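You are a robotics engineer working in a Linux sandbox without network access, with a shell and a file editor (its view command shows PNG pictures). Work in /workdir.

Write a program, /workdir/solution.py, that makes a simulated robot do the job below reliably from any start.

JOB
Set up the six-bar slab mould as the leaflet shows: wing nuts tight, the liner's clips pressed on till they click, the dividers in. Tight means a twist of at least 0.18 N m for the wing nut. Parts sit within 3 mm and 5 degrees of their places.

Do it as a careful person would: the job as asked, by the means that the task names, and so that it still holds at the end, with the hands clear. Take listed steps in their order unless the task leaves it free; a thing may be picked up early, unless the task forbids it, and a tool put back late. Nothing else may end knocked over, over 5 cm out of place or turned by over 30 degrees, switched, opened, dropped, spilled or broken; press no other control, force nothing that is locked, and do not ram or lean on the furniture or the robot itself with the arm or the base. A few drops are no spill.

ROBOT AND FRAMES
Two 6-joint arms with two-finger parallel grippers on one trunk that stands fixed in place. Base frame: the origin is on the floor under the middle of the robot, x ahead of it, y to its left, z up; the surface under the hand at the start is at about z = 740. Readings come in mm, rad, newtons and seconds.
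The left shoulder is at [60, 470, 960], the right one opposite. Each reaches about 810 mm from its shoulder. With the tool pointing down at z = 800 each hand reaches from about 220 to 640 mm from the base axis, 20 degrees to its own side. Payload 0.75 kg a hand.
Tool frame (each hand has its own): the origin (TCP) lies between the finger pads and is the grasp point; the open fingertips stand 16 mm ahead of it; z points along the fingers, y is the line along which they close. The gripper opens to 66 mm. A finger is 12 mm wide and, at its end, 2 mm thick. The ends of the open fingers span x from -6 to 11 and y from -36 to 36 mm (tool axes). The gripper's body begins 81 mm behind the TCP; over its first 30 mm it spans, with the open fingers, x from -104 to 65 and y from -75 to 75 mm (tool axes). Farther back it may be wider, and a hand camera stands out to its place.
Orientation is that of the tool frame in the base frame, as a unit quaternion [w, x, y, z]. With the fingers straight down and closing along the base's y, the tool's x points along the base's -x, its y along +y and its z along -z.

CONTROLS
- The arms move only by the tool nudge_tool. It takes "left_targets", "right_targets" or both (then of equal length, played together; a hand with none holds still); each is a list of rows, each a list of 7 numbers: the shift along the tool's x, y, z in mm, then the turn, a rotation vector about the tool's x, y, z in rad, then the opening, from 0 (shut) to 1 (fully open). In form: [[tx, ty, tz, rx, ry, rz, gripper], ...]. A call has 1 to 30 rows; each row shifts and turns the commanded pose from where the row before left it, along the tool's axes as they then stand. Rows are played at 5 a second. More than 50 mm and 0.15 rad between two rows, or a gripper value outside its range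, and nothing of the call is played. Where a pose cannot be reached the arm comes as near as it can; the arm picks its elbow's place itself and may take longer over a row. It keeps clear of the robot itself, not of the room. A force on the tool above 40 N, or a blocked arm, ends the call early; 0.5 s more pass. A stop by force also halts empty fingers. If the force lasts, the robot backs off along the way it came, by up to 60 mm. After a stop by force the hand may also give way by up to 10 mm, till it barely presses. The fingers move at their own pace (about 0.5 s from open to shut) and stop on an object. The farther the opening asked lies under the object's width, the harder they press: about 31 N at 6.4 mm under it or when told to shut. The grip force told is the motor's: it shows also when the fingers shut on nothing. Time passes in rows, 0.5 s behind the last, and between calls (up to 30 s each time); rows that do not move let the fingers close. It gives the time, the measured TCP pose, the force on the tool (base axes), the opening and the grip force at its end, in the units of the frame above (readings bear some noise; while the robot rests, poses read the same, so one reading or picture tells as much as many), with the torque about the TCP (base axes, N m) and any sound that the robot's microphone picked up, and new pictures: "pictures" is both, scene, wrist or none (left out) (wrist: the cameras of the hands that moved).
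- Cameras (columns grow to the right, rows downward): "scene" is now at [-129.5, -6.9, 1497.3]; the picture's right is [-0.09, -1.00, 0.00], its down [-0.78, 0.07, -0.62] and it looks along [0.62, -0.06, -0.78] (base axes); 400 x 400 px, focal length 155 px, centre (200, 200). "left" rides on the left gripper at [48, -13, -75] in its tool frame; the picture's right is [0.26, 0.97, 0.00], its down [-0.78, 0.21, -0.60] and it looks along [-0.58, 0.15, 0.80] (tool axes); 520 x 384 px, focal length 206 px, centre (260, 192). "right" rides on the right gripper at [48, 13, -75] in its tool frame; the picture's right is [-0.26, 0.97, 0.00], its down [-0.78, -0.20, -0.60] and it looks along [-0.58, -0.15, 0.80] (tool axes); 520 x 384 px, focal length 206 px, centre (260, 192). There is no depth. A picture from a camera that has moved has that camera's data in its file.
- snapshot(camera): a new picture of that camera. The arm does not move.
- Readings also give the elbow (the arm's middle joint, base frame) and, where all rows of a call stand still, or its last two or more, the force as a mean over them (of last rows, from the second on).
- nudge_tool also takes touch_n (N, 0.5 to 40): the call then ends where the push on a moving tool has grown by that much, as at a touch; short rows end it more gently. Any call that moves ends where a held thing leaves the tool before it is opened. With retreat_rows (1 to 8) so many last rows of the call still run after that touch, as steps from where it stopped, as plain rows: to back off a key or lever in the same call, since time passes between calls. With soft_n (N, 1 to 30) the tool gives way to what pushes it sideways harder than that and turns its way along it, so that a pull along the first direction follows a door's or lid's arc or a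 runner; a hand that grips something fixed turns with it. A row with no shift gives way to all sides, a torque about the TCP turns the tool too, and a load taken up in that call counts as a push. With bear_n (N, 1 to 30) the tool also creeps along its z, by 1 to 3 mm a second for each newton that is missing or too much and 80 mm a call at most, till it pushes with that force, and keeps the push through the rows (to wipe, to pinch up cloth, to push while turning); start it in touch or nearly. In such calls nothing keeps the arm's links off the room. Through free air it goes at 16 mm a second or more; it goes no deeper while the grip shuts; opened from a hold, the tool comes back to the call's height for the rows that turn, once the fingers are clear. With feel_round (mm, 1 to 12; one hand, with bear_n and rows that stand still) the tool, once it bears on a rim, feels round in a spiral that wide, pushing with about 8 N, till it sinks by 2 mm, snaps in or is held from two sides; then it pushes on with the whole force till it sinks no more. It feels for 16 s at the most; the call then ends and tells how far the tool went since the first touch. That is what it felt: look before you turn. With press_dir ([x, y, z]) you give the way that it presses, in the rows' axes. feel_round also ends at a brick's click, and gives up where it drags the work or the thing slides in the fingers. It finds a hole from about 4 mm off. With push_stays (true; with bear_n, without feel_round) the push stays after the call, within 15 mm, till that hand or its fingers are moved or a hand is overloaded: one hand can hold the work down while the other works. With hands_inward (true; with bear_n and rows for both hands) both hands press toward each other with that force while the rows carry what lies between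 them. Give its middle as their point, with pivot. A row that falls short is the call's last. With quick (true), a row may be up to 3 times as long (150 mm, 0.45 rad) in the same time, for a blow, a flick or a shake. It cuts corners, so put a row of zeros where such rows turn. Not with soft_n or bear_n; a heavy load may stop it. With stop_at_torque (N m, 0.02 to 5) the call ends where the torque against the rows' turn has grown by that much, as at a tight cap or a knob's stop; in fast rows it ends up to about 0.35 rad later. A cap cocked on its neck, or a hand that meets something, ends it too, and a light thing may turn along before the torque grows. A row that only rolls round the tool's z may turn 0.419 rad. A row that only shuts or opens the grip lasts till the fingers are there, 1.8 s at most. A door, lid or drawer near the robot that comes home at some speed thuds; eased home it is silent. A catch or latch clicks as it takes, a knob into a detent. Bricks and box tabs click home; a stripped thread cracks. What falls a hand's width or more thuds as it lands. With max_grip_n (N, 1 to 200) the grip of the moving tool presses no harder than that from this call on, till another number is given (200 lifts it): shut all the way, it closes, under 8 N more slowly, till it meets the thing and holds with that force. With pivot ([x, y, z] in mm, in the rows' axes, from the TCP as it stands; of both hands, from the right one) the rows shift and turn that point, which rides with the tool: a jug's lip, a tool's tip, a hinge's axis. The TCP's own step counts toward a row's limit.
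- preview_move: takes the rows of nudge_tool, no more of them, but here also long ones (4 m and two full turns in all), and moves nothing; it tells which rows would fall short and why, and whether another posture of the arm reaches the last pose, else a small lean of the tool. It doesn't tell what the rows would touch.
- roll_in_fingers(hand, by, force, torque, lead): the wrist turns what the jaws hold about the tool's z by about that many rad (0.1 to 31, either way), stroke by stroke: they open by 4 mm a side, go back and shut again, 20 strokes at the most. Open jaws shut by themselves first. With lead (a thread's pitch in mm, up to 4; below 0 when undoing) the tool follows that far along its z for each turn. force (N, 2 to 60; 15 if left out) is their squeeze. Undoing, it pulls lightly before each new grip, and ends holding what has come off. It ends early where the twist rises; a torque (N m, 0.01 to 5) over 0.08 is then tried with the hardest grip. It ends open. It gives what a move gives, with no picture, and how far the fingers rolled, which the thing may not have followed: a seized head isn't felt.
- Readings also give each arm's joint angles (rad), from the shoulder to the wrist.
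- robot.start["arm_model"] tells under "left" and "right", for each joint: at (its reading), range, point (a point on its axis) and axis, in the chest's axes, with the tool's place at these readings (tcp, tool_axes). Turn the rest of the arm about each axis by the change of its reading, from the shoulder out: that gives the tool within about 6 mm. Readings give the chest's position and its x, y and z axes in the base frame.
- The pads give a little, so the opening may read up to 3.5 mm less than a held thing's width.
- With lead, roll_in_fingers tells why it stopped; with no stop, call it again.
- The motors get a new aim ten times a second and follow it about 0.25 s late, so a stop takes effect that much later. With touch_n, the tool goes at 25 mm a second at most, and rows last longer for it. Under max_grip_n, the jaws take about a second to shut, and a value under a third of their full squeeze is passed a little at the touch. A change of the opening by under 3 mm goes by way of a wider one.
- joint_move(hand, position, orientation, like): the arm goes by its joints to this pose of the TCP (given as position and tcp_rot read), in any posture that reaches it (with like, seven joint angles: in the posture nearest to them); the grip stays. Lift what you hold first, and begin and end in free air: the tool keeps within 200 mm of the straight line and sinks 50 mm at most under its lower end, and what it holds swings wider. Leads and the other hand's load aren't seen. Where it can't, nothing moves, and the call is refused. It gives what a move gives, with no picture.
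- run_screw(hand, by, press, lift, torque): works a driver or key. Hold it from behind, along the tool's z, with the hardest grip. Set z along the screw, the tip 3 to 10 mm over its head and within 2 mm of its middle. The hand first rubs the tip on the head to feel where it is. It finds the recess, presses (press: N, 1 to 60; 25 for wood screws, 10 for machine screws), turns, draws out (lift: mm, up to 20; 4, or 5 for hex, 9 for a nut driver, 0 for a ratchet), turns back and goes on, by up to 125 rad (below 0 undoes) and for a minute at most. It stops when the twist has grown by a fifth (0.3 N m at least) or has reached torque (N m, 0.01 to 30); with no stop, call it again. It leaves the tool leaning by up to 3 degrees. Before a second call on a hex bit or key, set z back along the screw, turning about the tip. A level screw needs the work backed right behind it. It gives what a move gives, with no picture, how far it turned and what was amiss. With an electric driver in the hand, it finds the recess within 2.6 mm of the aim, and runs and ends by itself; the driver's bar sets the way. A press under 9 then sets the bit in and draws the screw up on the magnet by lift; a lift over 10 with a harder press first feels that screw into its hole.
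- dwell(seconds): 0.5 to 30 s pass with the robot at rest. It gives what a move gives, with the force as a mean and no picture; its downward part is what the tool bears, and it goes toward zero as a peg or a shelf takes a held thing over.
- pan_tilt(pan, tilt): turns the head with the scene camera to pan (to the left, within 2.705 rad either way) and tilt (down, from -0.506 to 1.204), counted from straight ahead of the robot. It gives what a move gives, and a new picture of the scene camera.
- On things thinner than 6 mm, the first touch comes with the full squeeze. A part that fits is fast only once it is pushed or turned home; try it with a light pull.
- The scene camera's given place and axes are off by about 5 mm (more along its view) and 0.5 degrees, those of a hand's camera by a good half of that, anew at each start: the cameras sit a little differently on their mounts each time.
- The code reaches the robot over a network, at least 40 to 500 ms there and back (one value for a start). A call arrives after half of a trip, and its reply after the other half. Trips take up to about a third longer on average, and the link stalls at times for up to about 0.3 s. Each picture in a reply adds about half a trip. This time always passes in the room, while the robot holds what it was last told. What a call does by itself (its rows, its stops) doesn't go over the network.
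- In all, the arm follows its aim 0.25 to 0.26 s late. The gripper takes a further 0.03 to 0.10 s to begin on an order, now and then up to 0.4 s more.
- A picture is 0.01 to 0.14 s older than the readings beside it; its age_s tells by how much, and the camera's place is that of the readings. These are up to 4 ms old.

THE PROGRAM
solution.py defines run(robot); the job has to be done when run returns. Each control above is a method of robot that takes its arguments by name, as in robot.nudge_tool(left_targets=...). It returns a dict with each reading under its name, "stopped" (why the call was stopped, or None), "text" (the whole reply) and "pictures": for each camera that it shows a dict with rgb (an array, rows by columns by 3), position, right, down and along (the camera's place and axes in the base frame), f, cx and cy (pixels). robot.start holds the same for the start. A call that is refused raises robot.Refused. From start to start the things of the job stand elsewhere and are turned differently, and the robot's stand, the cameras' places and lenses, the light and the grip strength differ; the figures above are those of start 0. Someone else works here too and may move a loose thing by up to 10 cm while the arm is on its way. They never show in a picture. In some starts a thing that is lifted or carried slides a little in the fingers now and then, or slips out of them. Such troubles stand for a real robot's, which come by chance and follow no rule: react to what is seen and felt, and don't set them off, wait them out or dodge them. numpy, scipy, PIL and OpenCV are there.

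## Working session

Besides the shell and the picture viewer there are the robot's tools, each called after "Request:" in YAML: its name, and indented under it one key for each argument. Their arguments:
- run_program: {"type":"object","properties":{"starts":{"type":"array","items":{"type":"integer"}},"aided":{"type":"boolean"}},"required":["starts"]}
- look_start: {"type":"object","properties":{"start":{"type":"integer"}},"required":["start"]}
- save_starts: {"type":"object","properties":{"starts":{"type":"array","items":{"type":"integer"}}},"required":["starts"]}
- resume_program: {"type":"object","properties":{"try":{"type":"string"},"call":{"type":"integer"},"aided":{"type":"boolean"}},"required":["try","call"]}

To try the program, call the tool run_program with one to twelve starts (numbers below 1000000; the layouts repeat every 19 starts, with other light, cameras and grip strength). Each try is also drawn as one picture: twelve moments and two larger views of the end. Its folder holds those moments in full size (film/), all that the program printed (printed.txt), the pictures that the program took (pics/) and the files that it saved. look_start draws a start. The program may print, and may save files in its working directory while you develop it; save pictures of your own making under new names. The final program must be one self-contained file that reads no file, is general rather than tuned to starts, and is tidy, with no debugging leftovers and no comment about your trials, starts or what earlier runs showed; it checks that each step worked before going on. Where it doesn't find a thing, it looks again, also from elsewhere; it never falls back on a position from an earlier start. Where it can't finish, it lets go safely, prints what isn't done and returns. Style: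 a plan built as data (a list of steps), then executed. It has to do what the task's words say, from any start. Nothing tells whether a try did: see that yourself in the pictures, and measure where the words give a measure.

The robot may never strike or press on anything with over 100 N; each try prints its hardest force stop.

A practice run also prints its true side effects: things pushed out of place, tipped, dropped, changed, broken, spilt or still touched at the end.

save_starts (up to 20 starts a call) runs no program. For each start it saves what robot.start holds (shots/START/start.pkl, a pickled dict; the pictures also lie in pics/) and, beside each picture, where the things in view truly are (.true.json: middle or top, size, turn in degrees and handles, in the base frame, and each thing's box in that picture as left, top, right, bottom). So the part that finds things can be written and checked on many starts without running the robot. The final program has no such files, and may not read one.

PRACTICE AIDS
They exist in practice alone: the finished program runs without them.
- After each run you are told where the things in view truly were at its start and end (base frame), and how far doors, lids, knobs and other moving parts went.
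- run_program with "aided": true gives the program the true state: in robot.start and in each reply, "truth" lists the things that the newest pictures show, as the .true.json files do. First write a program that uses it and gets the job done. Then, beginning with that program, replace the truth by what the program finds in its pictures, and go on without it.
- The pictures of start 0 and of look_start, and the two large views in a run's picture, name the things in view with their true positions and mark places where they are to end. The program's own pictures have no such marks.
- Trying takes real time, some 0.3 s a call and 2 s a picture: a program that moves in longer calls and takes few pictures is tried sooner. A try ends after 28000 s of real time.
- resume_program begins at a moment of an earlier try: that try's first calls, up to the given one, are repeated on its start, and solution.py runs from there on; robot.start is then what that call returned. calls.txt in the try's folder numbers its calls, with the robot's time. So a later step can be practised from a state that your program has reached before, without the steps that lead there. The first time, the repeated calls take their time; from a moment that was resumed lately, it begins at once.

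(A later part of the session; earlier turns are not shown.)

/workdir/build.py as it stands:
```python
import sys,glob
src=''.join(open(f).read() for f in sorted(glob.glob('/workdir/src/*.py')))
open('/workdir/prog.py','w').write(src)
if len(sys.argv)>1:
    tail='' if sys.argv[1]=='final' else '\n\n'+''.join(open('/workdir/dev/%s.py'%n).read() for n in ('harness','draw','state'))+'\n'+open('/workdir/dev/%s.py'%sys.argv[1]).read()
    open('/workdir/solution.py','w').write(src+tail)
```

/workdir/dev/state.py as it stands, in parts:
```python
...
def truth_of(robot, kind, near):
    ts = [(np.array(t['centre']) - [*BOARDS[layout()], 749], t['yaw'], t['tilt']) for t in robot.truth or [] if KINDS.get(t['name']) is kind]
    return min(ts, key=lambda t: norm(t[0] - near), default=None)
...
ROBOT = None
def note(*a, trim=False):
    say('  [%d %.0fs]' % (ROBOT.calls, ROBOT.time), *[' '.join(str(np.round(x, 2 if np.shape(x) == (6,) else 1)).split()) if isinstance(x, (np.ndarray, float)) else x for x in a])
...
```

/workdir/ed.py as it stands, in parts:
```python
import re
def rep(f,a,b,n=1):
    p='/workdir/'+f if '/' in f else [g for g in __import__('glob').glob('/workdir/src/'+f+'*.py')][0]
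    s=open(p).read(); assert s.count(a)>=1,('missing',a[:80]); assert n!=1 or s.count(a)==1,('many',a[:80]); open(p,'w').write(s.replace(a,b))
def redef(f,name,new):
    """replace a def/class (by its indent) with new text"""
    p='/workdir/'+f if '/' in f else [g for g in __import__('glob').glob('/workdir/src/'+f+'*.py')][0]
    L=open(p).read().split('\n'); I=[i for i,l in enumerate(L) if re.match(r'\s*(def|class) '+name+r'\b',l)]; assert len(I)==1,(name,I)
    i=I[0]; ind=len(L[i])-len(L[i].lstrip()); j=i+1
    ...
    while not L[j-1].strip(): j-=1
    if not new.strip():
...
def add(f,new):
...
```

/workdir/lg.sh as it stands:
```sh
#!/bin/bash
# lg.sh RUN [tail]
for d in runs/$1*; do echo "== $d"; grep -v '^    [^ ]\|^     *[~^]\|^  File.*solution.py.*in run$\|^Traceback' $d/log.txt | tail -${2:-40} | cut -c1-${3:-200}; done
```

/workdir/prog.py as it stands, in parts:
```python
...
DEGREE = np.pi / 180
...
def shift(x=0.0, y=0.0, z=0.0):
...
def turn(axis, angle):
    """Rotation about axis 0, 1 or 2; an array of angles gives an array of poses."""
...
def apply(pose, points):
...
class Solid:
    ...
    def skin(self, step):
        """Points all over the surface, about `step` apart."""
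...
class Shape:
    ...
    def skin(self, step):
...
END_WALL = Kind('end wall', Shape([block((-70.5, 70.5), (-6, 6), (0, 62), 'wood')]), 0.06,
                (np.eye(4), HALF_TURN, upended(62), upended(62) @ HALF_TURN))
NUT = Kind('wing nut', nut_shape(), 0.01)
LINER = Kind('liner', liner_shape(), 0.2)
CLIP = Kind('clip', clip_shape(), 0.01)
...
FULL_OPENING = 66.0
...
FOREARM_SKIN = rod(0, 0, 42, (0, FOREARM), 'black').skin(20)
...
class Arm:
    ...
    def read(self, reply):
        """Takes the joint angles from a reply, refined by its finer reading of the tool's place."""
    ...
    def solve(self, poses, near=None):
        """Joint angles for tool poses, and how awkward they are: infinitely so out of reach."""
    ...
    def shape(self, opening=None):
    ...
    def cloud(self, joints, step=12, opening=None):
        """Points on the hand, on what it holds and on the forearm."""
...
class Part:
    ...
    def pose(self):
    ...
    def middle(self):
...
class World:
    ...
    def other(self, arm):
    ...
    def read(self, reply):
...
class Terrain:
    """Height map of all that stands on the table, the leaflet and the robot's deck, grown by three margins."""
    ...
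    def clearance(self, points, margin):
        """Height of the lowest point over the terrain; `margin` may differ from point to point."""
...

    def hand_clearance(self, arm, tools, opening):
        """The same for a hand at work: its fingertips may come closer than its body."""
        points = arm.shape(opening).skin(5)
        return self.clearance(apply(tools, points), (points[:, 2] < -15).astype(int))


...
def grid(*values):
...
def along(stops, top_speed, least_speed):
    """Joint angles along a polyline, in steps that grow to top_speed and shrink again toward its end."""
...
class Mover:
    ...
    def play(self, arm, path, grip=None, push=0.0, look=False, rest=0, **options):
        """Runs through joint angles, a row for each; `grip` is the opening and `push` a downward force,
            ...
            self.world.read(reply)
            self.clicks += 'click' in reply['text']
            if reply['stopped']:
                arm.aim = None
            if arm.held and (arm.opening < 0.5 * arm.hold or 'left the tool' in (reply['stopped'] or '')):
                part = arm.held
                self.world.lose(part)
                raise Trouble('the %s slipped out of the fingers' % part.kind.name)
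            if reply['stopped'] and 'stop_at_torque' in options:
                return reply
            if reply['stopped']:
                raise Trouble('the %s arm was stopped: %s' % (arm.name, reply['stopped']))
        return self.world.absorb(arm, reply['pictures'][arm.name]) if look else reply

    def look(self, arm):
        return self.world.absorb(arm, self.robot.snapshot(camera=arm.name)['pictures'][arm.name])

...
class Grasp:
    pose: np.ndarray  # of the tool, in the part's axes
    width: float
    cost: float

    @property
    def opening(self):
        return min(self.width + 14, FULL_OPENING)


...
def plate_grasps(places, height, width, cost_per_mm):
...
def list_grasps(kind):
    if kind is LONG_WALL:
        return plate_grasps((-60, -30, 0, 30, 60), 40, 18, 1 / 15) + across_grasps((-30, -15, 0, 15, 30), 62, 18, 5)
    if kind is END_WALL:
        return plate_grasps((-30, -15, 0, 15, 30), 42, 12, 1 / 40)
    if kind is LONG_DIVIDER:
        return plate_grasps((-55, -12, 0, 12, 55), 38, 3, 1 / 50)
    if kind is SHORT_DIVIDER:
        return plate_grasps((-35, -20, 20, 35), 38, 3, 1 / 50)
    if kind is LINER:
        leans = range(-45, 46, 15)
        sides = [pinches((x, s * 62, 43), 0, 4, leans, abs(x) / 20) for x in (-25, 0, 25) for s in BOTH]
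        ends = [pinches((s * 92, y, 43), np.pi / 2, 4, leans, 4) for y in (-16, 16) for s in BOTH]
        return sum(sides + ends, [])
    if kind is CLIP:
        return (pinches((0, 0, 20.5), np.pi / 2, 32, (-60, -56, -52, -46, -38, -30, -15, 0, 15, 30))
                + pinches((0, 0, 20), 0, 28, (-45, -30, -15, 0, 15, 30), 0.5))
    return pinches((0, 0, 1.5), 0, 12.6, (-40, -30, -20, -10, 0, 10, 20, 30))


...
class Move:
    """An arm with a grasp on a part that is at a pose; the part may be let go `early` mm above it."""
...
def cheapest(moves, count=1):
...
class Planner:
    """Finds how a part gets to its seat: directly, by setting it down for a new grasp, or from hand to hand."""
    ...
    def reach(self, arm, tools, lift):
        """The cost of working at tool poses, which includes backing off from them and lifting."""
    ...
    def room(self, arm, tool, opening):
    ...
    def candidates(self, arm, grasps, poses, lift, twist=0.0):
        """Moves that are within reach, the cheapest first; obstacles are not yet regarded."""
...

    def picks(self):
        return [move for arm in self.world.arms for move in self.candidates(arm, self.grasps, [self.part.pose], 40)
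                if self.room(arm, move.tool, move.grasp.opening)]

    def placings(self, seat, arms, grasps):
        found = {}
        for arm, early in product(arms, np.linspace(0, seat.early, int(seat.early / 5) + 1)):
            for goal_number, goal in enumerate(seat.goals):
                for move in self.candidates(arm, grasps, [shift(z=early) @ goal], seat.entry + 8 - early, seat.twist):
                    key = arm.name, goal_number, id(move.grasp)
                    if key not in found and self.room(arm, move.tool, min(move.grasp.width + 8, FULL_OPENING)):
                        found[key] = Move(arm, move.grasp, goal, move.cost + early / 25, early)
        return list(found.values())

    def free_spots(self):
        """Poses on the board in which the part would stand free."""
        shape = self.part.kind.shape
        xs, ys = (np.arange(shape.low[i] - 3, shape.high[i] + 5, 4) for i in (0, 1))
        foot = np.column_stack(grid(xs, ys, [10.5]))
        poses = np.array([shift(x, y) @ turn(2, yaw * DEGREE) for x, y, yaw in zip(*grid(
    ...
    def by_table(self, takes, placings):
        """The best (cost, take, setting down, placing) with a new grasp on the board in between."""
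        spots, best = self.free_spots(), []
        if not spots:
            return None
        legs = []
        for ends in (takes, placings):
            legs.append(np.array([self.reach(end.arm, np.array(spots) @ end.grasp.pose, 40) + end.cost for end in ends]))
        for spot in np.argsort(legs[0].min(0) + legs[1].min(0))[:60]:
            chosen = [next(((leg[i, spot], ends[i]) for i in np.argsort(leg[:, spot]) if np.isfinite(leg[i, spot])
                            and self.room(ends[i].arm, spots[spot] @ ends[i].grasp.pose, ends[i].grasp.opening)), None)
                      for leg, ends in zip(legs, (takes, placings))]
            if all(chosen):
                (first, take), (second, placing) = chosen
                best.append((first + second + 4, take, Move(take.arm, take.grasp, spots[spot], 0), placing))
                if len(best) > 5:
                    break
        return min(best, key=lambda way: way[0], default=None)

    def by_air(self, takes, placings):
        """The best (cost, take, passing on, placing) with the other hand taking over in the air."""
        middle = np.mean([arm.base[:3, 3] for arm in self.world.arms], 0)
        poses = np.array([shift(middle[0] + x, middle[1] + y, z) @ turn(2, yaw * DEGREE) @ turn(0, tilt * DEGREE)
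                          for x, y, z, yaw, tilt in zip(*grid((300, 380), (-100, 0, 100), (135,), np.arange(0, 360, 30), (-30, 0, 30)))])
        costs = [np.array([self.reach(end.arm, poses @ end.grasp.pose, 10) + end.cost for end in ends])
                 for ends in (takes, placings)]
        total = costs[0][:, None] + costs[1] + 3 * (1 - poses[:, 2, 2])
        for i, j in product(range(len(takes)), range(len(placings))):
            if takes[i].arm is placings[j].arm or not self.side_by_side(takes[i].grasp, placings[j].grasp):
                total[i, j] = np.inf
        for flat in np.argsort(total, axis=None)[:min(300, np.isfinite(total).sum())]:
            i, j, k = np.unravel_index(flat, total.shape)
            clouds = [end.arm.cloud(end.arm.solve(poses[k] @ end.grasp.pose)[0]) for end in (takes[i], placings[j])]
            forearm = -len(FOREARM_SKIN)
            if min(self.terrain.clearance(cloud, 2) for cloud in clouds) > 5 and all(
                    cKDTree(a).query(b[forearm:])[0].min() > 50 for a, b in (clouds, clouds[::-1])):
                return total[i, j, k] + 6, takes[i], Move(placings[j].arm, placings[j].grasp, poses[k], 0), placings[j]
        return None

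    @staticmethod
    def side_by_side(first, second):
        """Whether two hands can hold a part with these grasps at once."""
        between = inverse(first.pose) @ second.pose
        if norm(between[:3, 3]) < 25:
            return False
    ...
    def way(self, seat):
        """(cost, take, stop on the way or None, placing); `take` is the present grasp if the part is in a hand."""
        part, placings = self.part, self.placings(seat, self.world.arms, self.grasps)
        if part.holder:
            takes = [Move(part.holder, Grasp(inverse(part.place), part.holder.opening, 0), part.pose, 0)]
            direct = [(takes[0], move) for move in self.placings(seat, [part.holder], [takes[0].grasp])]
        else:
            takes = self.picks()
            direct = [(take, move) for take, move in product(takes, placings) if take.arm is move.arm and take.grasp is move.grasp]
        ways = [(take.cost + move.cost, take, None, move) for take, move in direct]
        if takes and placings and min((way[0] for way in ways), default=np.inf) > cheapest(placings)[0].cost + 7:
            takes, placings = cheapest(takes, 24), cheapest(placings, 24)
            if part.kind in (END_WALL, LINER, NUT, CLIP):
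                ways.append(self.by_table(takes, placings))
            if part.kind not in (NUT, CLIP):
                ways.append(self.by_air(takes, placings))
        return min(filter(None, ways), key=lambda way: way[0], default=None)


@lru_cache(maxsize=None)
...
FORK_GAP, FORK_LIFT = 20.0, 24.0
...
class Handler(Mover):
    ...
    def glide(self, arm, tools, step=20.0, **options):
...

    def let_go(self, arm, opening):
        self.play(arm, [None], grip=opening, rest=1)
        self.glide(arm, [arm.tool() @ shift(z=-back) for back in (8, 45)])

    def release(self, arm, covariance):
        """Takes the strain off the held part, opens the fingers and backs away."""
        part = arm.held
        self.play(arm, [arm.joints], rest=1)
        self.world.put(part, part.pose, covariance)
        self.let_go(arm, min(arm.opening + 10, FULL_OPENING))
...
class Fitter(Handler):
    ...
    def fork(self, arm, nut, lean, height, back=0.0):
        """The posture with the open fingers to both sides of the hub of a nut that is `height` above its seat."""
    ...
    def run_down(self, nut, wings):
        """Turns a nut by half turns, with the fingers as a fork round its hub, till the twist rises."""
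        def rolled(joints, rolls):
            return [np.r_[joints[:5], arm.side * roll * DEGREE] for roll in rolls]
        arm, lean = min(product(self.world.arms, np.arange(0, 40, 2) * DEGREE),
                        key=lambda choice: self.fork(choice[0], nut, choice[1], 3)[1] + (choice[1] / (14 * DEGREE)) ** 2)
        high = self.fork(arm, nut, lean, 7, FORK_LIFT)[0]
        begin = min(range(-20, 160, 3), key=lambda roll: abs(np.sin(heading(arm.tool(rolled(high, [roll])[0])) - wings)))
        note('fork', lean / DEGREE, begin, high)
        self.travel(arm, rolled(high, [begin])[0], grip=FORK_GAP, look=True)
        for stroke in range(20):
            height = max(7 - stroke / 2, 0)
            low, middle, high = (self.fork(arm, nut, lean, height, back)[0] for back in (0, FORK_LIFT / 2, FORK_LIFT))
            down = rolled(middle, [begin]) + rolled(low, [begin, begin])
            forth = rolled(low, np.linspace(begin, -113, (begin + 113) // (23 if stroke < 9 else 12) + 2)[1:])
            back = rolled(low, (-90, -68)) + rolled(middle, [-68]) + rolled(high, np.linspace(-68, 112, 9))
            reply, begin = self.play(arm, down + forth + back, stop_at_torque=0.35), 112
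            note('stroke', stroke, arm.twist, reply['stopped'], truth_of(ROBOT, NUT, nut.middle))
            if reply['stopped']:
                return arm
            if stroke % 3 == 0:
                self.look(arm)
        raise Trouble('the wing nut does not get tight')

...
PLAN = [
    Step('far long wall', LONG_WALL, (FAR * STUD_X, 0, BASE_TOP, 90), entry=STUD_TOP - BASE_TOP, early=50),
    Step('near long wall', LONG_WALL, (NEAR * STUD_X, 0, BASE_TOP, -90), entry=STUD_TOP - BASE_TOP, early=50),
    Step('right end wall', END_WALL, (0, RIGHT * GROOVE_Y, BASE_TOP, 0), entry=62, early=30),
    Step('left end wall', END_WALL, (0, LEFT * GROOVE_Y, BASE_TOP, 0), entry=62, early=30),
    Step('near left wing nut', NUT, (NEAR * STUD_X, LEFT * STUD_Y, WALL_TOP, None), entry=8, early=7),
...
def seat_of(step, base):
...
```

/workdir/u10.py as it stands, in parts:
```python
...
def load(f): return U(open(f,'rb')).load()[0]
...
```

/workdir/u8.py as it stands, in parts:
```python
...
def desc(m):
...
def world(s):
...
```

```bash
cd /workdir; ./lg.sh 031 200 150 | grep -v 'take miss\|width\| in \[\|align\|CHECKP'
```

```text
== runs/031_start14
STEP far long wall
  [40 112s] watcher True
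  [49 120s] depth [[-1.3 -5.4 72.1] [-2.2 -7. 40.4]]
  [52 126s] depth [[ 0.1 0.4 65.5] [-0.4 0.4 62.8]]
  [53 130s] down [[ 0.2 -0.2 1.5] [ 0.9 -0.3 2.3]]
  [57 133s] end [[ 1.1 -0.1 -0.2] [ 0.9 -0.1 0.2]] 0
STEP near long wall
  [64 158s] watcher True
  [73 164s] depth [[-0.4 0.8 61.2] [ 0. 0.8 61.4]]
  [74 168s] down [[ 0.7 0.9 0. ] [-0.8 0.9 -0. ]]
  [78 172s] end [[ 0.7 0.8 -0.7] [-0.6 0.9 0.3]] 0
STEP right end wall
TROUBLE no end wall can be brought to its place
  File "solution.py", line 1719, in steps
  File "solution.py", line 1393, in bring
<run_path>.Trouble: no end wall can be brought to its place

== runs/031_start2
STEP far long wall
  [36 100s] watcher True
  [45 109s] depth [[ 1.4 0.9 56.7] [-0.5 0.7 70.4]]
  [48 116s] depth [[ 1.6 1.3 55.4] [-0.6 1.4 62.4]]
  [49 120s] down [[ 1.5 -0.1 1.3] [ 0.5 -0. 0.3]]
  [53 124s] end [[ 1.2 -0.4 0.5] [ 0.4 -0.3 0.6]] 0
STEP near long wall
  [63 151s] watcher True
  [72 159s] depth [[-0.1 0.4 62.4] [-0.7 0.4 64. ]]
  [73 164s] down [[-0.9 -0.1 -0.3] [-0.7 -0.1 0.2]]
  [77 167s] end [[-0.8 0. 0.7] [-0. -0. -1.3]] 0
STEP right end wall
  [78 172s] not seen end wall
  [102 221s] depth [[ 0.2 -0.7 55.6] [ 0.1 -0.3 55.7]]
  [103 224s] down [[ 0.8 -0.6 -0.3] [ 0.8 -0.3 0.1]]
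  [107 228s] end [[-0. -0. 0.] [-0. -0. 0.]] 1
STEP left end wall
  [116 245s] depth [[ 0.1 0.4 55.6] [ 0.2 -0.4 56.2]]
  [117 248s] down [[-0.1 -0.3 -0. ] [-0.1 -1.4 0.1]]
  [121 252s] end [[-0. -0. -0.4] [-0. -0.1 -0.6]] 0
STEP far right wing nut
  [133 280s] pull 0.5 91.9
  [137 285s] fork 20.0 -5 [ 0.58 0.9 0.81 0.03 1.1 -0.03]
  [139 293s] stroke 0 0.1 None (array([ 114., -128.,   91.]), -32.0, 0)
  [141 299s] stroke 1 0.0 None (array([ 114., -128.,   91.]), 148.0, 0)
  [142 305s] stroke 2 0.0 None (array([ 115., -127.,   90.]), -31.0, 0)
  [143 311s] stroke 3 0.0 None (array([ 115., -127.,   90.]), 148.0, 0)
  [145 317s] stroke 4 0.1 None (array([ 115., -127.,   89.]), -31.0, 0)
  [146 323s] stroke 5 0.1 None (array([ 115., -127.,   89.]), 151.0, 0)
  [147 329s] stroke 6 0.0 None (array([ 115., -127.,   88.]), -34.0, 0)
  [149 335s] stroke 7 0.1 None (array([ 115., -127.,   88.]), 151.0, 0)
  [150 341s] stroke 8 0.1 None (array([ 115., -127.,   87.]), -30.0, 0)
  [152 350s] stroke 9 0.1 None (array([ 115., -127.,   87.]), 149.0, 0)
  [155 359s] stroke 10 0.0 None (array([ 115., -127.,   86.]), -31.0, 0)
  [157 367s] stroke 11 0.1 None (array([ 115., -127.,   86.]), 163.0, 0)
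  [159 376s] stroke 12 0.1 None (array([ 115., -127.,   86.]), 17.0, 0)
  [162 385s] stroke 13 0.1 None (array([ 113., -128.,   86.]), 15.0, 0)
  [164 394s] stroke 14 0.1 None (array([ 114., -128.,   86.]), 15.0, 0)
  [166 402s] stroke 15 0.1 None (array([ 115., -127.,   86.]), -2.0, 0)
  [169 413s] stroke 16 0.1 None (array([ 118., -116.,   86.]), -1.0, 2)
  [171 423s] stroke 17 0.1 None (array([ 118., -116.,   86.]), -1.0, 2)
  [173 432s] stroke 18 0.0 None (array([ 118., -115.,   86.]), -1.0, 2)
  [176 442s] stroke 19 0.0 None (array([ 118., -113.,   86.]), -1.0, 2)
TROUBLE the wing nut does not get tight
  File "solution.py", line 1720, in steps
  File "solution.py", line 1561, in screw_on
  File "solution.py", line 1552, in run_down
<run_path>.Trouble: the wing nut does not get tight
```

```bash
cd /workdir; grep -n '!!\|play' runs/031_start2/log.txt runs/031_start14/log.txt | cut -c1-220; grep CHECK runs/031_start*/log.txt; ls states | grep '^14_'; cat > u11.py <<'E'
from u10 import *
w=load(sorted(glob.glob('states/14_*'),key=lambda f:float(f.split('_')[1]))[-1]); base=w.parts[0]; st=PLAN[2]; seat=seat_of(st,base)
for p in w.parts: print(p.kind.name,p.middle.round(1),round(np.degrees(np.arccos(abs(p.pose[2,2])))),p.sightings,p.misses)
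for p in w.parts:
    if p.kind is END_WALL:
        P=Planner(w,p); print(len(P.picks()),len(P.placings(seat,w.arms,P.grasps)),len(P.free_spots()))
E
python3 u11.py
```

```text
runs/031_start14/log.txt:CHECKPOINT surveyed call 24 t 67
runs/031_start14/log.txt:CHECKPOINT holding far long wall call 36 t 96
runs/031_start14/log.txt:CHECKPOINT done far long wall call 56 t 133
runs/031_start14/log.txt:CHECKPOINT holding near long wall call 62 t 144
runs/031_start14/log.txt:CHECKPOINT done near long wall call 77 t 172
runs/031_start2/log.txt:CHECKPOINT surveyed call 24 t 71
runs/031_start2/log.txt:CHECKPOINT holding far long wall call 31 t 86
runs/031_start2/log.txt:CHECKPOINT done far long wall call 52 t 124
runs/031_start2/log.txt:CHECKPOINT holding near long wall call 58 t 135
runs/031_start2/log.txt:CHECKPOINT done near long wall call 76 t 167
runs/031_start2/log.txt:CHECKPOINT holding right end wall call 96 t 211
runs/031_start2/log.txt:CHECKPOINT done right end wall call 106 t 228
runs/031_start2/log.txt:CHECKPOINT holding left end wall call 112 t 238
runs/031_start2/log.txt:CHECKPOINT done left end wall call 120 t 252
runs/031_start2/log.txt:CHECKPOINT holding far right wing nut call 126 t 264
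14_133.3_494.8_6.2_906.9_600.4_-136.2_853.0.pkl
14_144.2_470.5_153.2_844.1_600.1_-138.0_854.6.pkl
14_171.5_445.4_-3.0_853.8_366.3_-87.4_904.2.pkl
14_67.2_382.9_438.7_1133.7_543.5_-246.5_937.1.pkl
14_96.2_442.0_93.3_982.6_385.9_59.1_932.4.pkl
base [39.9  0.2 43. ] 0 45 0
long wall [-34.1   0.2  44.9] 0 28 0
end wall [ 70.  310.4  30.8] 1 11 0
long wall [115.2  -0.2  45. ] 0 25 0
end wall [ 70.  370.7  30.7] 1 10 0
liner [ 101.9 -332.2   30.4] 1 5 0
long divider [ -35. -300.   31.] 0 0 0
short divider [ -80. -300.   31.] 0 0 0
short divider [-125. -300.   31.] 0 0 0
wing nut [-121.3  333.8    8.5] 0 9 0
wing nut [-89.3  85.2   8.6] 1 20 0
wing nut [ -1.4 420.2   9. ] 1 6 0
clip [-162.    96.4    8.7] 16 16 0
clip [-182.5 -120.9    5.5] 3 6 0
clip [-119.  -174.8   14.9] 2 5 0
clip [-116.9  -32.6   13. ] 3 12 1
wing nut [-186.   323.1    0.2] 0 9 0
52 92 15
56 92 15
```

View /workdir/runs/031_start14/film.png

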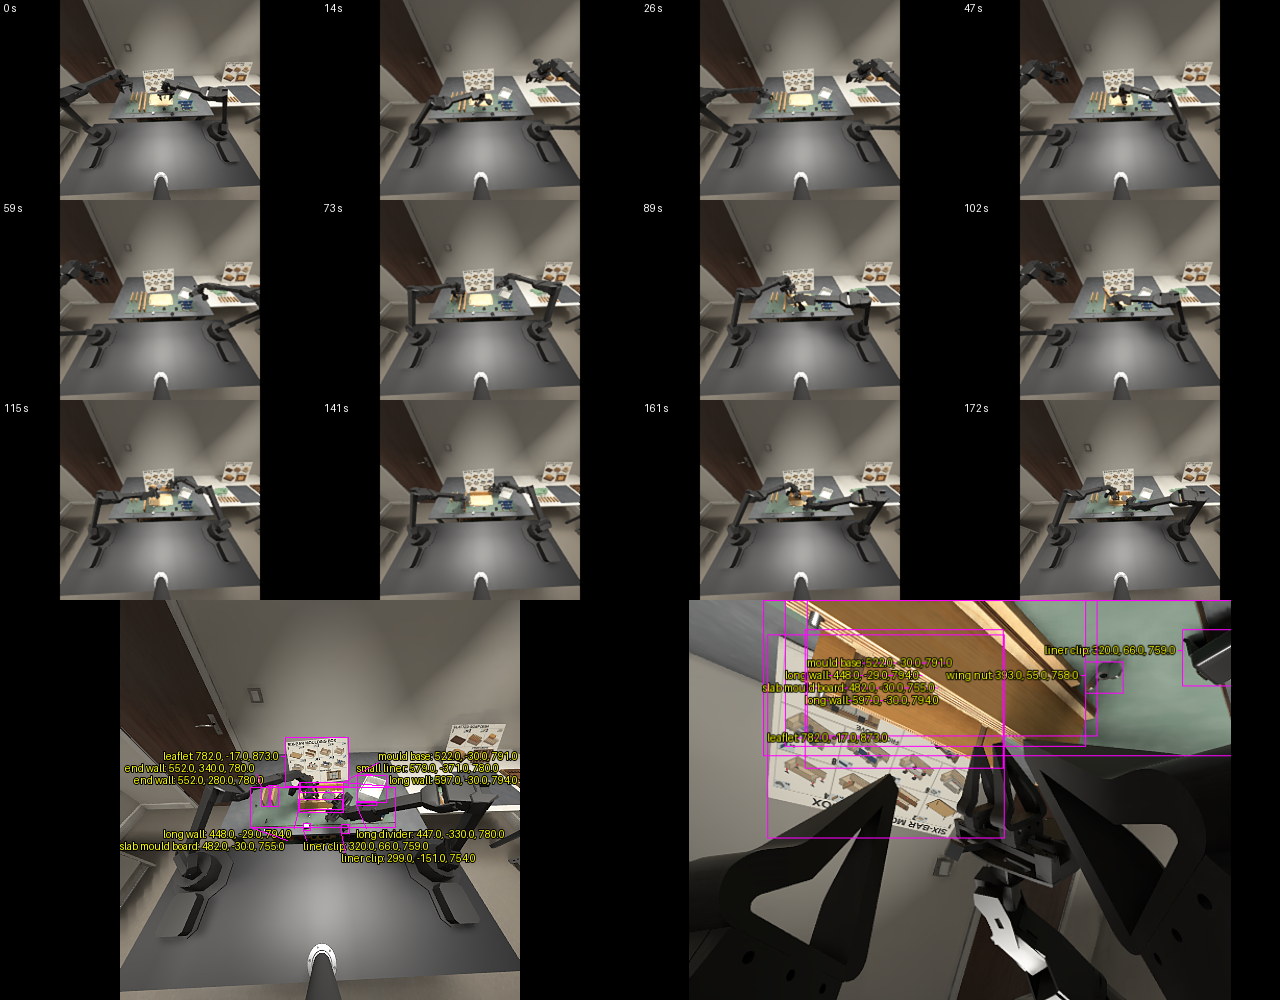

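```bash
cd /workdir; cat > u12.py <<'E'
from u10 import *
def items(f):
    f=open(f,'rb')
    while True:
        try: yield pickle.load(f)
        except EOFError: return
if __name__=='__main__':
    w=load(glob.glob('states/14_96*')[0]); L=[p for p in w.parts if p.kind is LINER][0]; tree=cKDTree(apply(L.pose,LINER.shape.skin(4)))
    for a in w.arms: a.held=None
    for name,call,q0,t,aim,q,wt,held,fn in items('runs/031_start14/plays.pkl'):
        a=w.arms[name=='right']; C=a.cloud(along(np.vstack([q0,t]),10,10),8,66); d=tree.query(C)[0]; n=len(FOREARM_SKIN)
        if d.min()<45:
            i,j=np.unravel_index(d.argmin(),d.shape); print(call,name,fn,'hand %.0f fore %.0f'%(d[:,:-n].min(),d[:,-n:].min()),i,len(C),FOREARM_SKIN[j-C.shape[1]] if j>=C.shape[1]-n else a.shape(66).skin(8)[j],t[-1])
E
python3 u12.py
```

```text
53 right insert hand 16 fore 71 6 7 [-104.  -24. -122.] [0.35 1.11 0.86 1.19 1.07 1.36]
54 right leave hand 15 fore 73 0 1 [-104.  -24. -122.] [0.34 1.11 0.86 1.19 1.08 1.37]
56 right let_go hand 1 fore 77 7 9 [-104.    -15.   -114.31] [0.28 1.01 0.98 1.2  1.13 1.31]
64 right watch hand 16 fore 115 0 115 [-104.    -12.   -111.75] [ 1.14  0.31  2.01 -1.44  0.63  1.38]
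```

```bash
cd /workdir; python3 - <<'E'
from ed import *
redef('e_','hand_clearance','''
    def hand_clearance(self, arm, tools, opening, margin):
        """The same for a hand at work: its fingers may come closer than its body, and their tips closer still."""
        points = arm.shape(opening).skin(5)
        return self.clearance(apply(tools, points), np.minimum((points[:, 2] < -15) * 1 + (points[:, 2] < -55), margin))
''')
redef('h_','room','''
    def crowding(self, arm, tool, opening):
        """The cost of having little room round the hand: infinite where there is none."""
        tools = np.array([tool @ shift(z=-back) for back in (0, 15, 45)])
        for margin, cost in ((2, 0.0), (1, 4.0)):
            if self.terrain.hand_clearance(arm, tools, opening, margin).min() > 0:
                return cost
        return np.inf
''')
redef('h_','picks','''
    def picks(self):
        moves = [move for arm in self.world.arms for move in self.candidates(arm, self.grasps, [self.part.pose], 40)]
        for move in moves:
            move.cost += self.crowding(move.arm, move.tool, move.grasp.opening)
        return [move for move in moves if np.isfinite(move.cost)]
''')
redef('h_','placings','''
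    def placings(self, seat, arms, grasps):
        """For each arm, grasp and goal the best move that seats the part."""
        found, grasps = {}, [grasp for grasp in grasps if grasp.firm]
        for arm, early in product(arms if grasps else (), np.linspace(0, seat.early, int(seat.early / 5) + 1)):
            for goal_number, goal in enumerate(seat.goals):
                for move in self.candidates(arm, grasps, [shift(z=early) @ goal], seat.entry + 8 - early, seat.twist):
                    key, cost = (arm.name, goal_number, id(move.grasp)), move.cost + early / 25
                    least = found[key].cost if key in found else np.inf
                    if cost < least - 0.5:
                        cost += self.crowding(arm, move.tool, min(move.grasp.width + 8, FULL_OPENING))
                        if cost < least:
                            found[key] = Move(arm, move.grasp, goal, cost, early)
        return list(found.values())
''')
rep('h_',"    cost: float\n\n    @property\n    def opening","    cost: float\n    firm: bool = True  # whether it is good for seating the part, not just for carrying it\n\n    @property\n    def opening")
rep('h_',"and self.room(ends[i].arm, spots[spot] @ ends[i].grasp.pose, ends[i].grasp.opening)), None)","and self.crowding(ends[i].arm, spots[spot] @ ends[i].grasp.pose, ends[i].grasp.opening) < 9), None)")
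redef('h_','by_air','''
    def by_air(self, takes, placings):
        """The best (cost, take, passing on, placing) with the other hand taking over in the air."""
        middle = np.mean([arm.base[:3, 3] for arm in self.world.arms], 0)
        poses = np.array([shift(middle[0] + x, middle[1] + y, 150) @ turn(2, yaw * DEGREE) @ turn(0, tilt * DEGREE)
                          for x, y, yaw, tilt in zip(*grid((300, 380), (-100, 0, 100), range(0, 360, 30), (-30, 0, 30)))])
        poses = np.concatenate([poses @ twin for twin in self.part.kind.twins if twin[2, 2] * self.part.pose[2, 2] > -0.5])
        costs = [np.array([self.reach(end.arm, poses @ end.grasp.pose, 10) + end.cost for end in ends])
                 for ends in (takes, placings)]
        total = costs[0][:, None] + costs[1] + 3 * (1 - np.abs(poses[:, 2, 2]))
        total[np.equal.outer([end.arm.side for end in takes], [end.arm.side for end in placings])] = np.inf
        best = total.min(2)
        for i, j in zip(*np.unravel_index(np.argsort(best, axis=None)[:min(1500, np.isfinite(best).sum())], best.shape)):
            if self.side_by_side(takes[i].grasp, placings[j].grasp):
                for k in np.argsort(total[i, j])[:3]:
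                    if np.isfinite(total[i, j, k]) and self.arms_clear(poses[k], takes[i], placings[j]):
                        return total[i, j, k] + 6, takes[i], Move(placings[j].arm, placings[j].grasp, poses[k], 0), placings[j]
        return None

    def arms_clear(self, pose, *moves):
        """Whether both arms can hold the part at this pose."""
        clouds = [move.arm.cloud(move.arm.solve(pose @ move.grasp.pose)[0]) for move in moves]
        return min(self.terrain.clearance(cloud, 2) for cloud in clouds) > 5 and all(
            cKDTree(a).query(b[-len(FOREARM_SKIN):])[0].min() > 50 for a, b in (clouds, clouds[::-1]))
''')
rep('h_','''            takes, placings = cheapest(takes, 24), cheapest(placings, 24)
            if part.kind in (END_WALL, LINER, NUT, CLIP):
                ways.append(self.by_table(takes, placings))
''','''            takes, placings = cheapest(takes, 80), cheapest(placings, 40)
            if part.kind in (END_WALL, LINER, NUT, CLIP):
                ways.append(self.by_table(takes, placings))
''')
rep('h_',"plate_grasps((-30, -15, 0, 15, 30), 42, 12, 1 / 40)","plate_grasps((-55, -30, -15, 0, 15, 30, 55), 42, 12, 1 / 30)")
redef('i_','let_go','''
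    def let_go(self, arm, opening):
        """Opens the fingers and backs away, rising as it does so if something stands behind the hand."""
        self.play(arm, [None], grip=opening, rest=1)
        tool, terrain = arm.tool(), Terrain(self.world)
        ends = [shift(z=rise) @ tool @ shift(z=-back) for back, rise in ((45, 0), (35, 12), (28, 25))]
        end = max(ends, key=lambda end: min(terrain.hand_clearance(arm, end, opening, 2), 5))
        self.glide(arm, [tool @ shift(z=-8), end])
''')
rep('f_',"    def look(self, arm):",'''    def roll(self, arm, angle, step, torque):
        """Rolls the wrist alone to a joint angle; tells whether it met this torque on the way."""
        change = angle - arm.aim[5]
        count = int(abs(change) / step) + 1
        rows = [[0, 0, 0, 0, 0, -arm.side * change / count, arm.grip / FULL_OPENING]] * count
        reply = self.robot.nudge_tool(**{arm.name + '_targets': rows}, stop_at_torque=torque)
        self.world.read(reply)
        arm.aim = None if reply['stopped'] else np.r_[arm.aim[:5], angle]
        return bool(reply['stopped'])

    def look(self, arm):''')
rep('f_','''            if reply['stopped'] and 'stop_at_torque' in options:
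                return reply
''','')
rep('i_','''            forth = rolled(low, np.linspace(begin, -113, (begin + 113) // (23 if stroke < 9 else 12) + 2)[1:])
            back = rolled(low, (-90, -68)) + rolled(middle, [-68]) + rolled(high, np.linspace(-68, 112, 9))
            reply, begin = self.play(arm, down + forth + back, stop_at_torque=0.35), 112
            note('stroke', stroke, arm.twist, reply['stopped'], truth_of(ROBOT, NUT, nut.middle))
            if reply['stopped']:
                return arm
            if stroke % 3 == 0:
                self.look(arm)
''','''            self.play(arm, back + down)
            stopped = self.roll(arm, arm.side * -113 * DEGREE, 0.41 if stroke < 10 else 0.17, 0.3)
            note('stroke', stroke, arm.twist * 100, stopped, arm.joints[5] / DEGREE, apply(arm.tool(), 16 * Z) - apply(self.base.pose @ nut.goal, 0 * Z), arm.opening)
            if stopped:
                return arm
            back, begin = rolled(low, (-90, -68)) + rolled(middle, [-68]) + rolled(high, np.linspace(-68, 112, 9)), 112
''')
rep('i_',"        for stroke in range(20):\n","        back = []\n        for stroke in range(20):\n")
rep('i_',"low, middle, high = (self.fork(arm, nut, lean, height, back)[0] for back in (0, FORK_LIFT / 2, FORK_LIFT))","low, middle, high = (self.fork(arm, nut, lean, height, lift)[0] for lift in (0, FORK_LIFT / 2, FORK_LIFT))")
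E
python3 build.py x2; time python3 u7.py "(14,2,7)" 12
```

```text
== layout 14 (482, -30)
  far long wall       12.6 l w18 x+0 ln0 az0 cam-0.0 c0.0 e0 | (array([-122.,  130.,  150.]), 'r w18 x-60 ln44 az89 cam+0.7 c0.0 e0') | r w18 x-60 ln44 az89 cam+0.7 c6.4 e0 early 0 2/2 3.2s
== layout 2 (482, 20)
  far long wall       12.6 l w18 x+60 ln45 az-15 cam-0.7 c5.7 e0 | None | l w18 x+60 ln45 az-90 cam-0.7 c6.9 e0 early 0 2/2 1.4s
== layout 7 (532, 20)
   far long wall NO WAY
real	0m34.566s
user	0m34.644s
sys	0m0.092s
```

```bash
cd /workdir; cat > u13.py <<'E'
from u8 import *
for s in (7,10,1,3):
    w,base=world(s); st=PLAN[0]; seat=seat_of(st,base); p=[p for p in w.parts if p.kind is st.kind][0]; P=Planner(w,p); print('==',s)
    for early in (50,55):
        c=[m for a in w.arms for m in P.candidates(a,P.grasps,[shift(z=early)@seat.goals[0]],28)]; R=[]
        for m in c:
            pts=m.arm.shape(66).skin(5); mg=np.minimum((pts[:,2]<-15)*1+(pts[:,2]<-55),1); out=[]
            for b in (0,15,45):
                W=apply(m.tool@shift(z=-b),pts); cl=P.terrain.clearance(W[:,None],mg[:,None]); out.append((round(cl.min()),pts[cl.argmin()].round().tolist()))
            R.append((min(o[0] for o in out),desc(m),out))
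        for r in sorted(R,reverse=True)[:3]: print(early,r)
E
python3 u13.py | cut -c1-220
```

```text
== 7
50 (3, 'l w62 x-30 ln90 az-29 cam+0.0 c6.8 e0', [(3, [-30.0, 75.0, -111.0]), (3, [-30.0, 75.0, -111.0]), (3, [-30.0, 75.0, -111.0])])
50 (3, 'l w62 x-30 ln90 az-29 cam+0.0 c6.8 e0', [(3, [-30.0, -75.0, -111.0]), (3, [-30.0, -75.0, -111.0]), (3, [-30.0, -75.0, -111.0])])
50 (3, 'l w62 x-15 ln90 az-29 cam+0.0 c5.5 e0', [(3, [-30.0, 75.0, -111.0]), (3, [-30.0, 75.0, -111.0]), (3, [-30.0, 75.0, -111.0])])
55 (8, 'l w62 x-30 ln90 az-29 cam+0.0 c6.7 e0', [(8, [-30.0, 75.0, -111.0]), (8, [-30.0, 75.0, -111.0]), (8, [-30.0, 75.0, -111.0])])
55 (8, 'l w62 x-30 ln90 az-29 cam+0.0 c6.7 e0', [(8, [-30.0, -75.0, -111.0]), (8, [-30.0, -75.0, -111.0]), (8, [-30.0, -75.0, -111.0])])
55 (8, 'l w62 x-15 ln90 az-29 cam+0.0 c5.4 e0', [(8, [-30.0, 75.0, -111.0]), (8, [-30.0, 75.0, -111.0]), (8, [-30.0, 75.0, -111.0])])
== 10
50 (3, 'l w62 x-30 ln90 az-29 cam+0.0 c6.8 e0', [(3, [-30.0, 75.0, -111.0]), (3, [-30.0, 75.0, -111.0]), (3, [-30.0, 75.0, -111.0])])
50 (3, 'l w62 x-30 ln90 az-29 cam+0.0 c6.8 e0', [(3, [-30.0, -75.0, -111.0]), (3, [-30.0, -75.0, -111.0]), (3, [-30.0, -75.0, -111.0])])
50 (3, 'l w62 x-15 ln90 az-29 cam+0.0 c5.5 e0', [(3, [-30.0, 75.0, -111.0]), (3, [-30.0, 75.0, -111.0]), (3, [-30.0, 75.0, -111.0])])
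55 (8, 'l w62 x-30 ln90 az-29 cam+0.0 c6.7 e0', [(8, [-30.0, 75.0, -111.0]), (8, [-30.0, 75.0, -111.0]), (8, [-30.0, 75.0, -111.0])])
55 (8, 'l w62 x-30 ln90 az-29 cam+0.0 c6.7 e0', [(8, [-30.0, -75.0, -111.0]), (8, [-30.0, -75.0, -111.0]), (8, [-30.0, -75.0, -111.0])])
55 (8, 'l w62 x-15 ln90 az-29 cam+0.0 c5.4 e0', [(8, [-30.0, 75.0, -111.0]), (8, [-30.0, 75.0, -111.0]), (8, [-30.0, 75.0, -111.0])])
== 1
50 (3, 'r w62 x+30 ln90 az29 cam-0.0 c6.6 e0', [(3, [-30.0, -75.0, -111.0]), (3, [-30.0, -75.0, -111.0]), (3, [-30.0, -75.0, -111.0])])
50 (3, 'r w62 x+30 ln90 az29 cam+0.0 c6.6 e0', [(3, [-30.0, 75.0, -111.0]), (3, [-30.0, 75.0, -111.0]), (3, [-30.0, 75.0, -111.0])])
50 (3, 'r w62 x+15 ln90 az29 cam-0.0 c5.3 e0', [(3, [-30.0, -75.0, -111.0]), (3, [-30.0, -75.0, -111.0]), (3, [-30.0, -75.0, -111.0])])
55 (8, 'r w62 x+30 ln90 az29 cam-0.0 c6.5 e0', [(8, [-30.0, -75.0, -111.0]), (8, [-30.0, -75.0, -111.0]), (8, [-30.0, -75.0, -111.0])])
55 (8, 'r w62 x+30 ln90 az29 cam+0.0 c6.5 e0', [(8, [-30.0, 75.0, -111.0]), (8, [-30.0, 75.0, -111.0]), (8, [-30.0, 75.0, -111.0])])
55 (8, 'r w62 x+15 ln90 az29 cam-0.0 c5.2 e0', [(8, [-30.0, -75.0, -111.0]), (8, [-30.0, -75.0, -111.0]), (8, [-30.0, -75.0, -111.0])])
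== 3
50 (3, 'r w62 x+30 ln90 az29 cam-0.0 c6.6 e0', [(3, [-30.0, -75.0, -111.0]), (3, [-30.0, -75.0, -111.0]), (3, [-30.0, -75.0, -111.0])])
50 (3, 'r w62 x+30 ln90 az29 cam+0.0 c6.6 e0', [(3, [-30.0, 75.0, -111.0]), (3, [-30.0, 75.0, -111.0]), (3, [-30.0, 75.0, -111.0])])
50 (3, 'r w62 x+15 ln90 az29 cam-0.0 c5.3 e0', [(3, [-30.0, -75.0, -111.0]), (3, [-30.0, -75.0, -111.0]), (3, [-30.0, -75.0, -111.0])])
55 (8, 'r w62 x+30 ln90 az29 cam-0.0 c6.5 e0', [(8, [-30.0, -75.0, -111.0]), (8, [-30.0, -75.0, -111.0]), (8, [-30.0, -75.0, -111.0])])
55 (8, 'r w62 x+30 ln90 az29 cam+0.0 c6.5 e0', [(8, [-30.0, 75.0, -111.0]), (8, [-30.0, 75.0, -111.0]), (8, [-30.0, 75.0, -111.0])])
55 (8, 'r w62 x+15 ln90 az29 cam-0.0 c5.2 e0', [(8, [-30.0, -75.0, -111.0]), (8, [-30.0, -75.0, -111.0]), (8, [-30.0, -75.0, -111.0])])
```

```bash
cd /workdir; cat > u13.py <<'E'
from u8 import *
for s in (7,):
    w,base=world(s); st=PLAN[0]; seat=seat_of(st,base)
    for p in [p for p in w.parts if p.kind is st.kind]:
        P=Planner(w,p); pl=P.placings(seat,w.arms,P.grasps); tk=P.picks()
        print(p.middle,len(pl),len(tk)); print([desc(m) for m in cheapest(pl,40)[::3]]); print([desc(m) for m in cheapest(tk,80)[::8]])
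        print(sum(P.side_by_side(a.grasp,b.grasp) for a in tk for b in pl if a.arm is not b.arm))
E
python3 u13.py | cut -c1-620
```

```text
[  0. 195.  31.] 12 40
['l w62 x+0 ln90 az-15 cam+0.0 c10.2 e50', 'l w62 x-15 ln90 az-15 cam-0.0 c10.8 e50', 'l w62 x+15 ln90 az-29 cam-0.0 c11.5 e50', 'l w62 x+30 ln90 az-29 cam-0.0 c12.8 e50']
['l w18 x+0 ln0 az0 cam-0.0 c0.0 e0', 'l w18 x+30 ln0 az0 cam-0.0 c2.1 e0', 'l w18 x+0 ln14 az180 cam+0.3 c2.5 e0', 'l w18 x-59 ln15 az0 cam-0.3 c4.2 e0', 'l w18 x-60 ln29 az0 cam-0.5 c4.8 e0']
0
[  0. 250.  31.] 12 40
['l w62 x+0 ln90 az-15 cam+0.0 c10.2 e50', 'l w62 x-15 ln90 az-15 cam-0.0 c10.8 e50', 'l w62 x+15 ln90 az-29 cam-0.0 c11.5 e50', 'l w62 x+30 ln90 az-29 cam-0.0 c12.8 e50']
['l w18 x+0 ln0 az0 cam-0.0 c0.0 e0', 'l w18 x-30 ln0 az0 cam-0.0 c2.0 e0', 'l w18 x+30 ln14 az0 cam+0.3 c2.2 e0', 'l w18 x+60 ln0 az0 cam-0.0 c4.1 e0', 'l w18 x+60 ln29 az0 cam-0.5 c4.7 e0']
0
```

```bash
cd /workdir; python3 - <<'E'
from ed import *
rep('h_','''            if part.kind not in (NUT, CLIP):
                ways.append(self.by_air(takes, placings))
''','''            if part.kind not in (NUT, CLIP):
                ways.append(self.by_air(takes, placings))
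                if not any(ways):
                    ways.append(self.by_air(takes, self.relays(placings)))
''')
rep('h_',"    def arms_clear(self",'''    def relays(self, placings):
        """Holds of the other arm from which the part can be passed on for one of the best placings."""
        return [Move(self.world.other(move.arm), grasp, move.pose, move.cost + grasp.cost + 8)
                for move in cheapest(placings, 2) for grasp in cheapest(self.grasps, 50) if self.side_by_side(grasp, move.grasp)]

    def arms_clear(self''')
rep('j_',"early=50","early=55",2)
E
python3 build.py x2; python3 u7.py "(7,10,3)" 12;  cat > u13.py <<'E'
from u8 import *
w,base=world(7); st=PLAN[0]; seat=seat_of(st,base); p=w.parts[1]; P=Planner(w,p); a=w.arms[1]
for g in P.grasps:
    if g.width>60:
        T=shift(z=55)@seat.goals[0]@g.pose
        if T[0,2]>0 and T[1,2]>0.4: print(T[:3,3],*a.solve(T),P.reach(a,T,23),P.crowding(a,T,66))
E
python3 u13.py | head -4
```

```text
== layout 7 (532, 20)
  far long wall       25.0 l w18 x-30 ln14 az0 cam+0.3 c2.2 e0 | (array([-172.,   80.,  150.]), 'r w18 x+29 ln29 az89 cam+0.5 c0.0 e0') | r w18 x+29 ln150 az90 cam-0.5 c16.8 e0 early 0 2/2 2.4s
== layout 10 (532, 20)
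  far long wall       25.0 l w18 x-30 ln14 az0 cam+0.3 c2.2 e0 | (array([-172.,   80.,  150.]), 'r w18 x+29 ln29 az89 cam+0.5 c0.0 e0') | r w18 x+29 ln150 az90 cam-0.5 c16.8 e0 early 0 2/2 1.2s
== layout 3 (532, -30)
  far long wall       14.1 l w18 x-30 ln0 az0 cam-0.0 c2.0 e0 | (array([-172.,  130.,  150.]), 'r w62 x+0 ln90 az74 cam+0.0 c0.0 e0') | r w62 x+0 ln90 az14 cam-0.0 c6.0 e55 early 55 1/2 1.1s
  near long wall      13.1 l w62 x-15 ln14 az9 cam-0.3 c4.0 e0 | (array([-172.,  130.,  150.]), 'r w18 x+30 ln33 az88 cam-0.2 c0.0 e0') | r w18 x+30 ln15 az90 cam-0.3 c2.3 e0 early 0 1/1 1.4s
[105.14 -38.   100.  ] [ 0.72  1.14  1.09  0.31 -0.68  1.32] 0.5044184681712445 0.6384825554147979 inf
[105.14 -38.   100.  ] [ 0.72  1.14  1.09  0.31 -0.68 -1.82] 0.5044184681712445 0.6384825554147979 inf
[105.14 -23.   100.  ] [ 0.74  1.17  1.01  0.36 -0.64  1.28] 0.7165525820620401 0.9007699156086889 inf
[105.14 -23.   100.  ] [ 0.74  1.17  1.01  0.36 -0.64 -1.87] 0.7165525820620401 0.9007699156086889 inf
```

Request:
run_program:
  starts: [2,7]
  aided: true

```text
start 2: the program ran to its end; ended at 433 s after 184 calls; force stops 0; side effects: none; picture: runs/032_start2/film.png
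truly, at the start (base frame, mm): long wall middle [482.0, 215.0, 780.0], turned 0.0 degrees; end wall middle [552.0, 330.0, 780.0], turned 0.0 degrees; long wall middle [539.0, 500.0, 771.0], turned 165.0 degrees; end wall middle [552.0, 390.0, 780.0], turned 0.0 degrees; small liner middle [578.0, -376.0, 780.0], turned 119.0 degrees; long divider middle [447.0, -280.0, 780.0], turned -90.0 degrees; short divider middle [402.0, -280.0, 780.0], turned -90.0 degrees; short divider middle [357.0, -280.0, 780.0], turned -90.0 degrees; wing nut middle [356.0, 63.0, 758.0], turned 91.0 degrees; wing nut middle [304.0, 227.0, 749.0], turned -3.0 degrees; wing nut middle [631.0, 265.0, 758.0], turned 90.0 degrees; wing nut middle [357.0, 487.0, 749.0], turned -127.0 degrees; liner clip middle [352.0, 367.0, 763.0], turned 148.0 degrees; liner clip middle [303.0, -133.0, 754.0], turned -62.0 degrees; liner clip middle [596.0, -177.0, 763.0], turned -36.0 degrees; liner clip middle [295.0, -221.0, 754.0], turned 85.0 degrees
truly, at the end (base frame, mm): long wall middle [448.0, 20.0, 794.0], turned -90.0 degrees; end wall middle [521.0, 122.0, 794.0], turned 0.0 degrees; long wall middle [596.0, 21.0, 794.0], turned 90.0 degrees; end wall middle [523.0, -81.0, 794.0], turned -180.0 degrees; small liner middle [567.0, -384.0, 780.0], turned 125.0 degrees; long divider middle [447.0, -280.0, 780.0], turned -90.0 degrees; short divider middle [402.0, -280.0, 780.0], turned -90.0 degrees; short divider middle [357.0, -280.0, 780.0], turned -90.0 degrees; wing nut middle [356.0, 63.0, 758.0], turned 91.0 degrees; wing nut middle [597.0, -108.0, 835.0], turned 5.0 degrees; wing nut middle [631.0, 265.0, 758.0], turned 90.0 degrees; liner clip middle [352.0, 367.0, 763.0], turned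 148.0 degrees; liner clip middle [303.0, -133.0, 754.0], turned -62.0 degrees; liner clip middle [596.0, -177.0, 763.0], turned -35.0 degrees; liner clip middle [295.0, -221.0, 754.0], turned 85.0 degrees; slat middle [497.0, -765.0, 748.0], turned -92.0 degrees
failed

start 7: the program ran to its end; ended at 116 s after 45 calls; force stops 0; side effects: sm side0 is still touched; picture: runs/032_start7/film.png
truly, at the start (base frame, mm): long wall middle [532.0, 215.0, 780.0], turned 0.0 degrees; end wall middle [602.0, 330.0, 780.0], turned 0.0 degrees; long wall middle [532.0, 270.0, 780.0], turned 0.0 degrees; end wall middle [602.0, 390.0, 780.0], turned 0.0 degrees; small liner middle [677.0, -330.0, 780.0], turned -134.0 degrees; long divider middle [497.0, -280.0, 780.0], turned -90.0 degrees; short divider middle [452.0, -280.0, 780.0], turned -90.0 degrees; short divider middle [407.0, -280.0, 780.0], turned -90.0 degrees; wing nut middle [356.0, 376.0, 749.0], turned 91.0 degrees; wing nut middle [544.0, 424.0, 758.0], turned 147.0 degrees; wing nut middle [644.0, 430.0, 758.0], turned -169.0 degrees; liner clip middle [354.0, 109.0, 754.0], turned 10.0 degrees; liner clip middle [366.0, -118.0, 759.0], turned -90.0 degrees; liner clip middle [355.0, -232.0, 754.0], turned 7.0 degrees; liner clip middle [438.0, 140.0, 763.0], turned -3.0 degrees; slab mould board middle [532.0, 20.0, 755.0], turned -90.0 degrees
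truly, at the end (base frame, mm): long wall middle [365.0, -102.0, 918.0], turned -31.0 degrees; end wall middle [602.0, 330.0, 780.0], turned 0.0 degrees; long wall middle [532.0, 270.0, 780.0], turned 0.0 degrees; end wall middle [602.0, 390.0, 780.0], turned 0.0 degrees; small liner middle [677.0, -330.0, 780.0], turned -134.0 degrees; long divider middle [497.0, -280.0, 780.0], turned -90.0 degrees; short divider middle [452.0, -280.0, 780.0], turned -90.0 degrees; short divider middle [407.0, -280.0, 780.0], turned -90.0 degrees; liner clip middle [354.0, 109.0, 754.0], turned 10.0 degrees; liner clip middle [366.0, -118.0, 759.0], turned -90.0 degrees; liner clip middle [355.0, -232.0, 754.0], turned 7.0 degrees; liner clip middle [438.0, 140.0, 763.0], turned -3.0 degrees; slab mould board middle [532.0, 20.0, 755.0], turned -90.0 degrees; mould base middle [572.0, 20.0, 791.0], turned -90.0 degrees
failed
```

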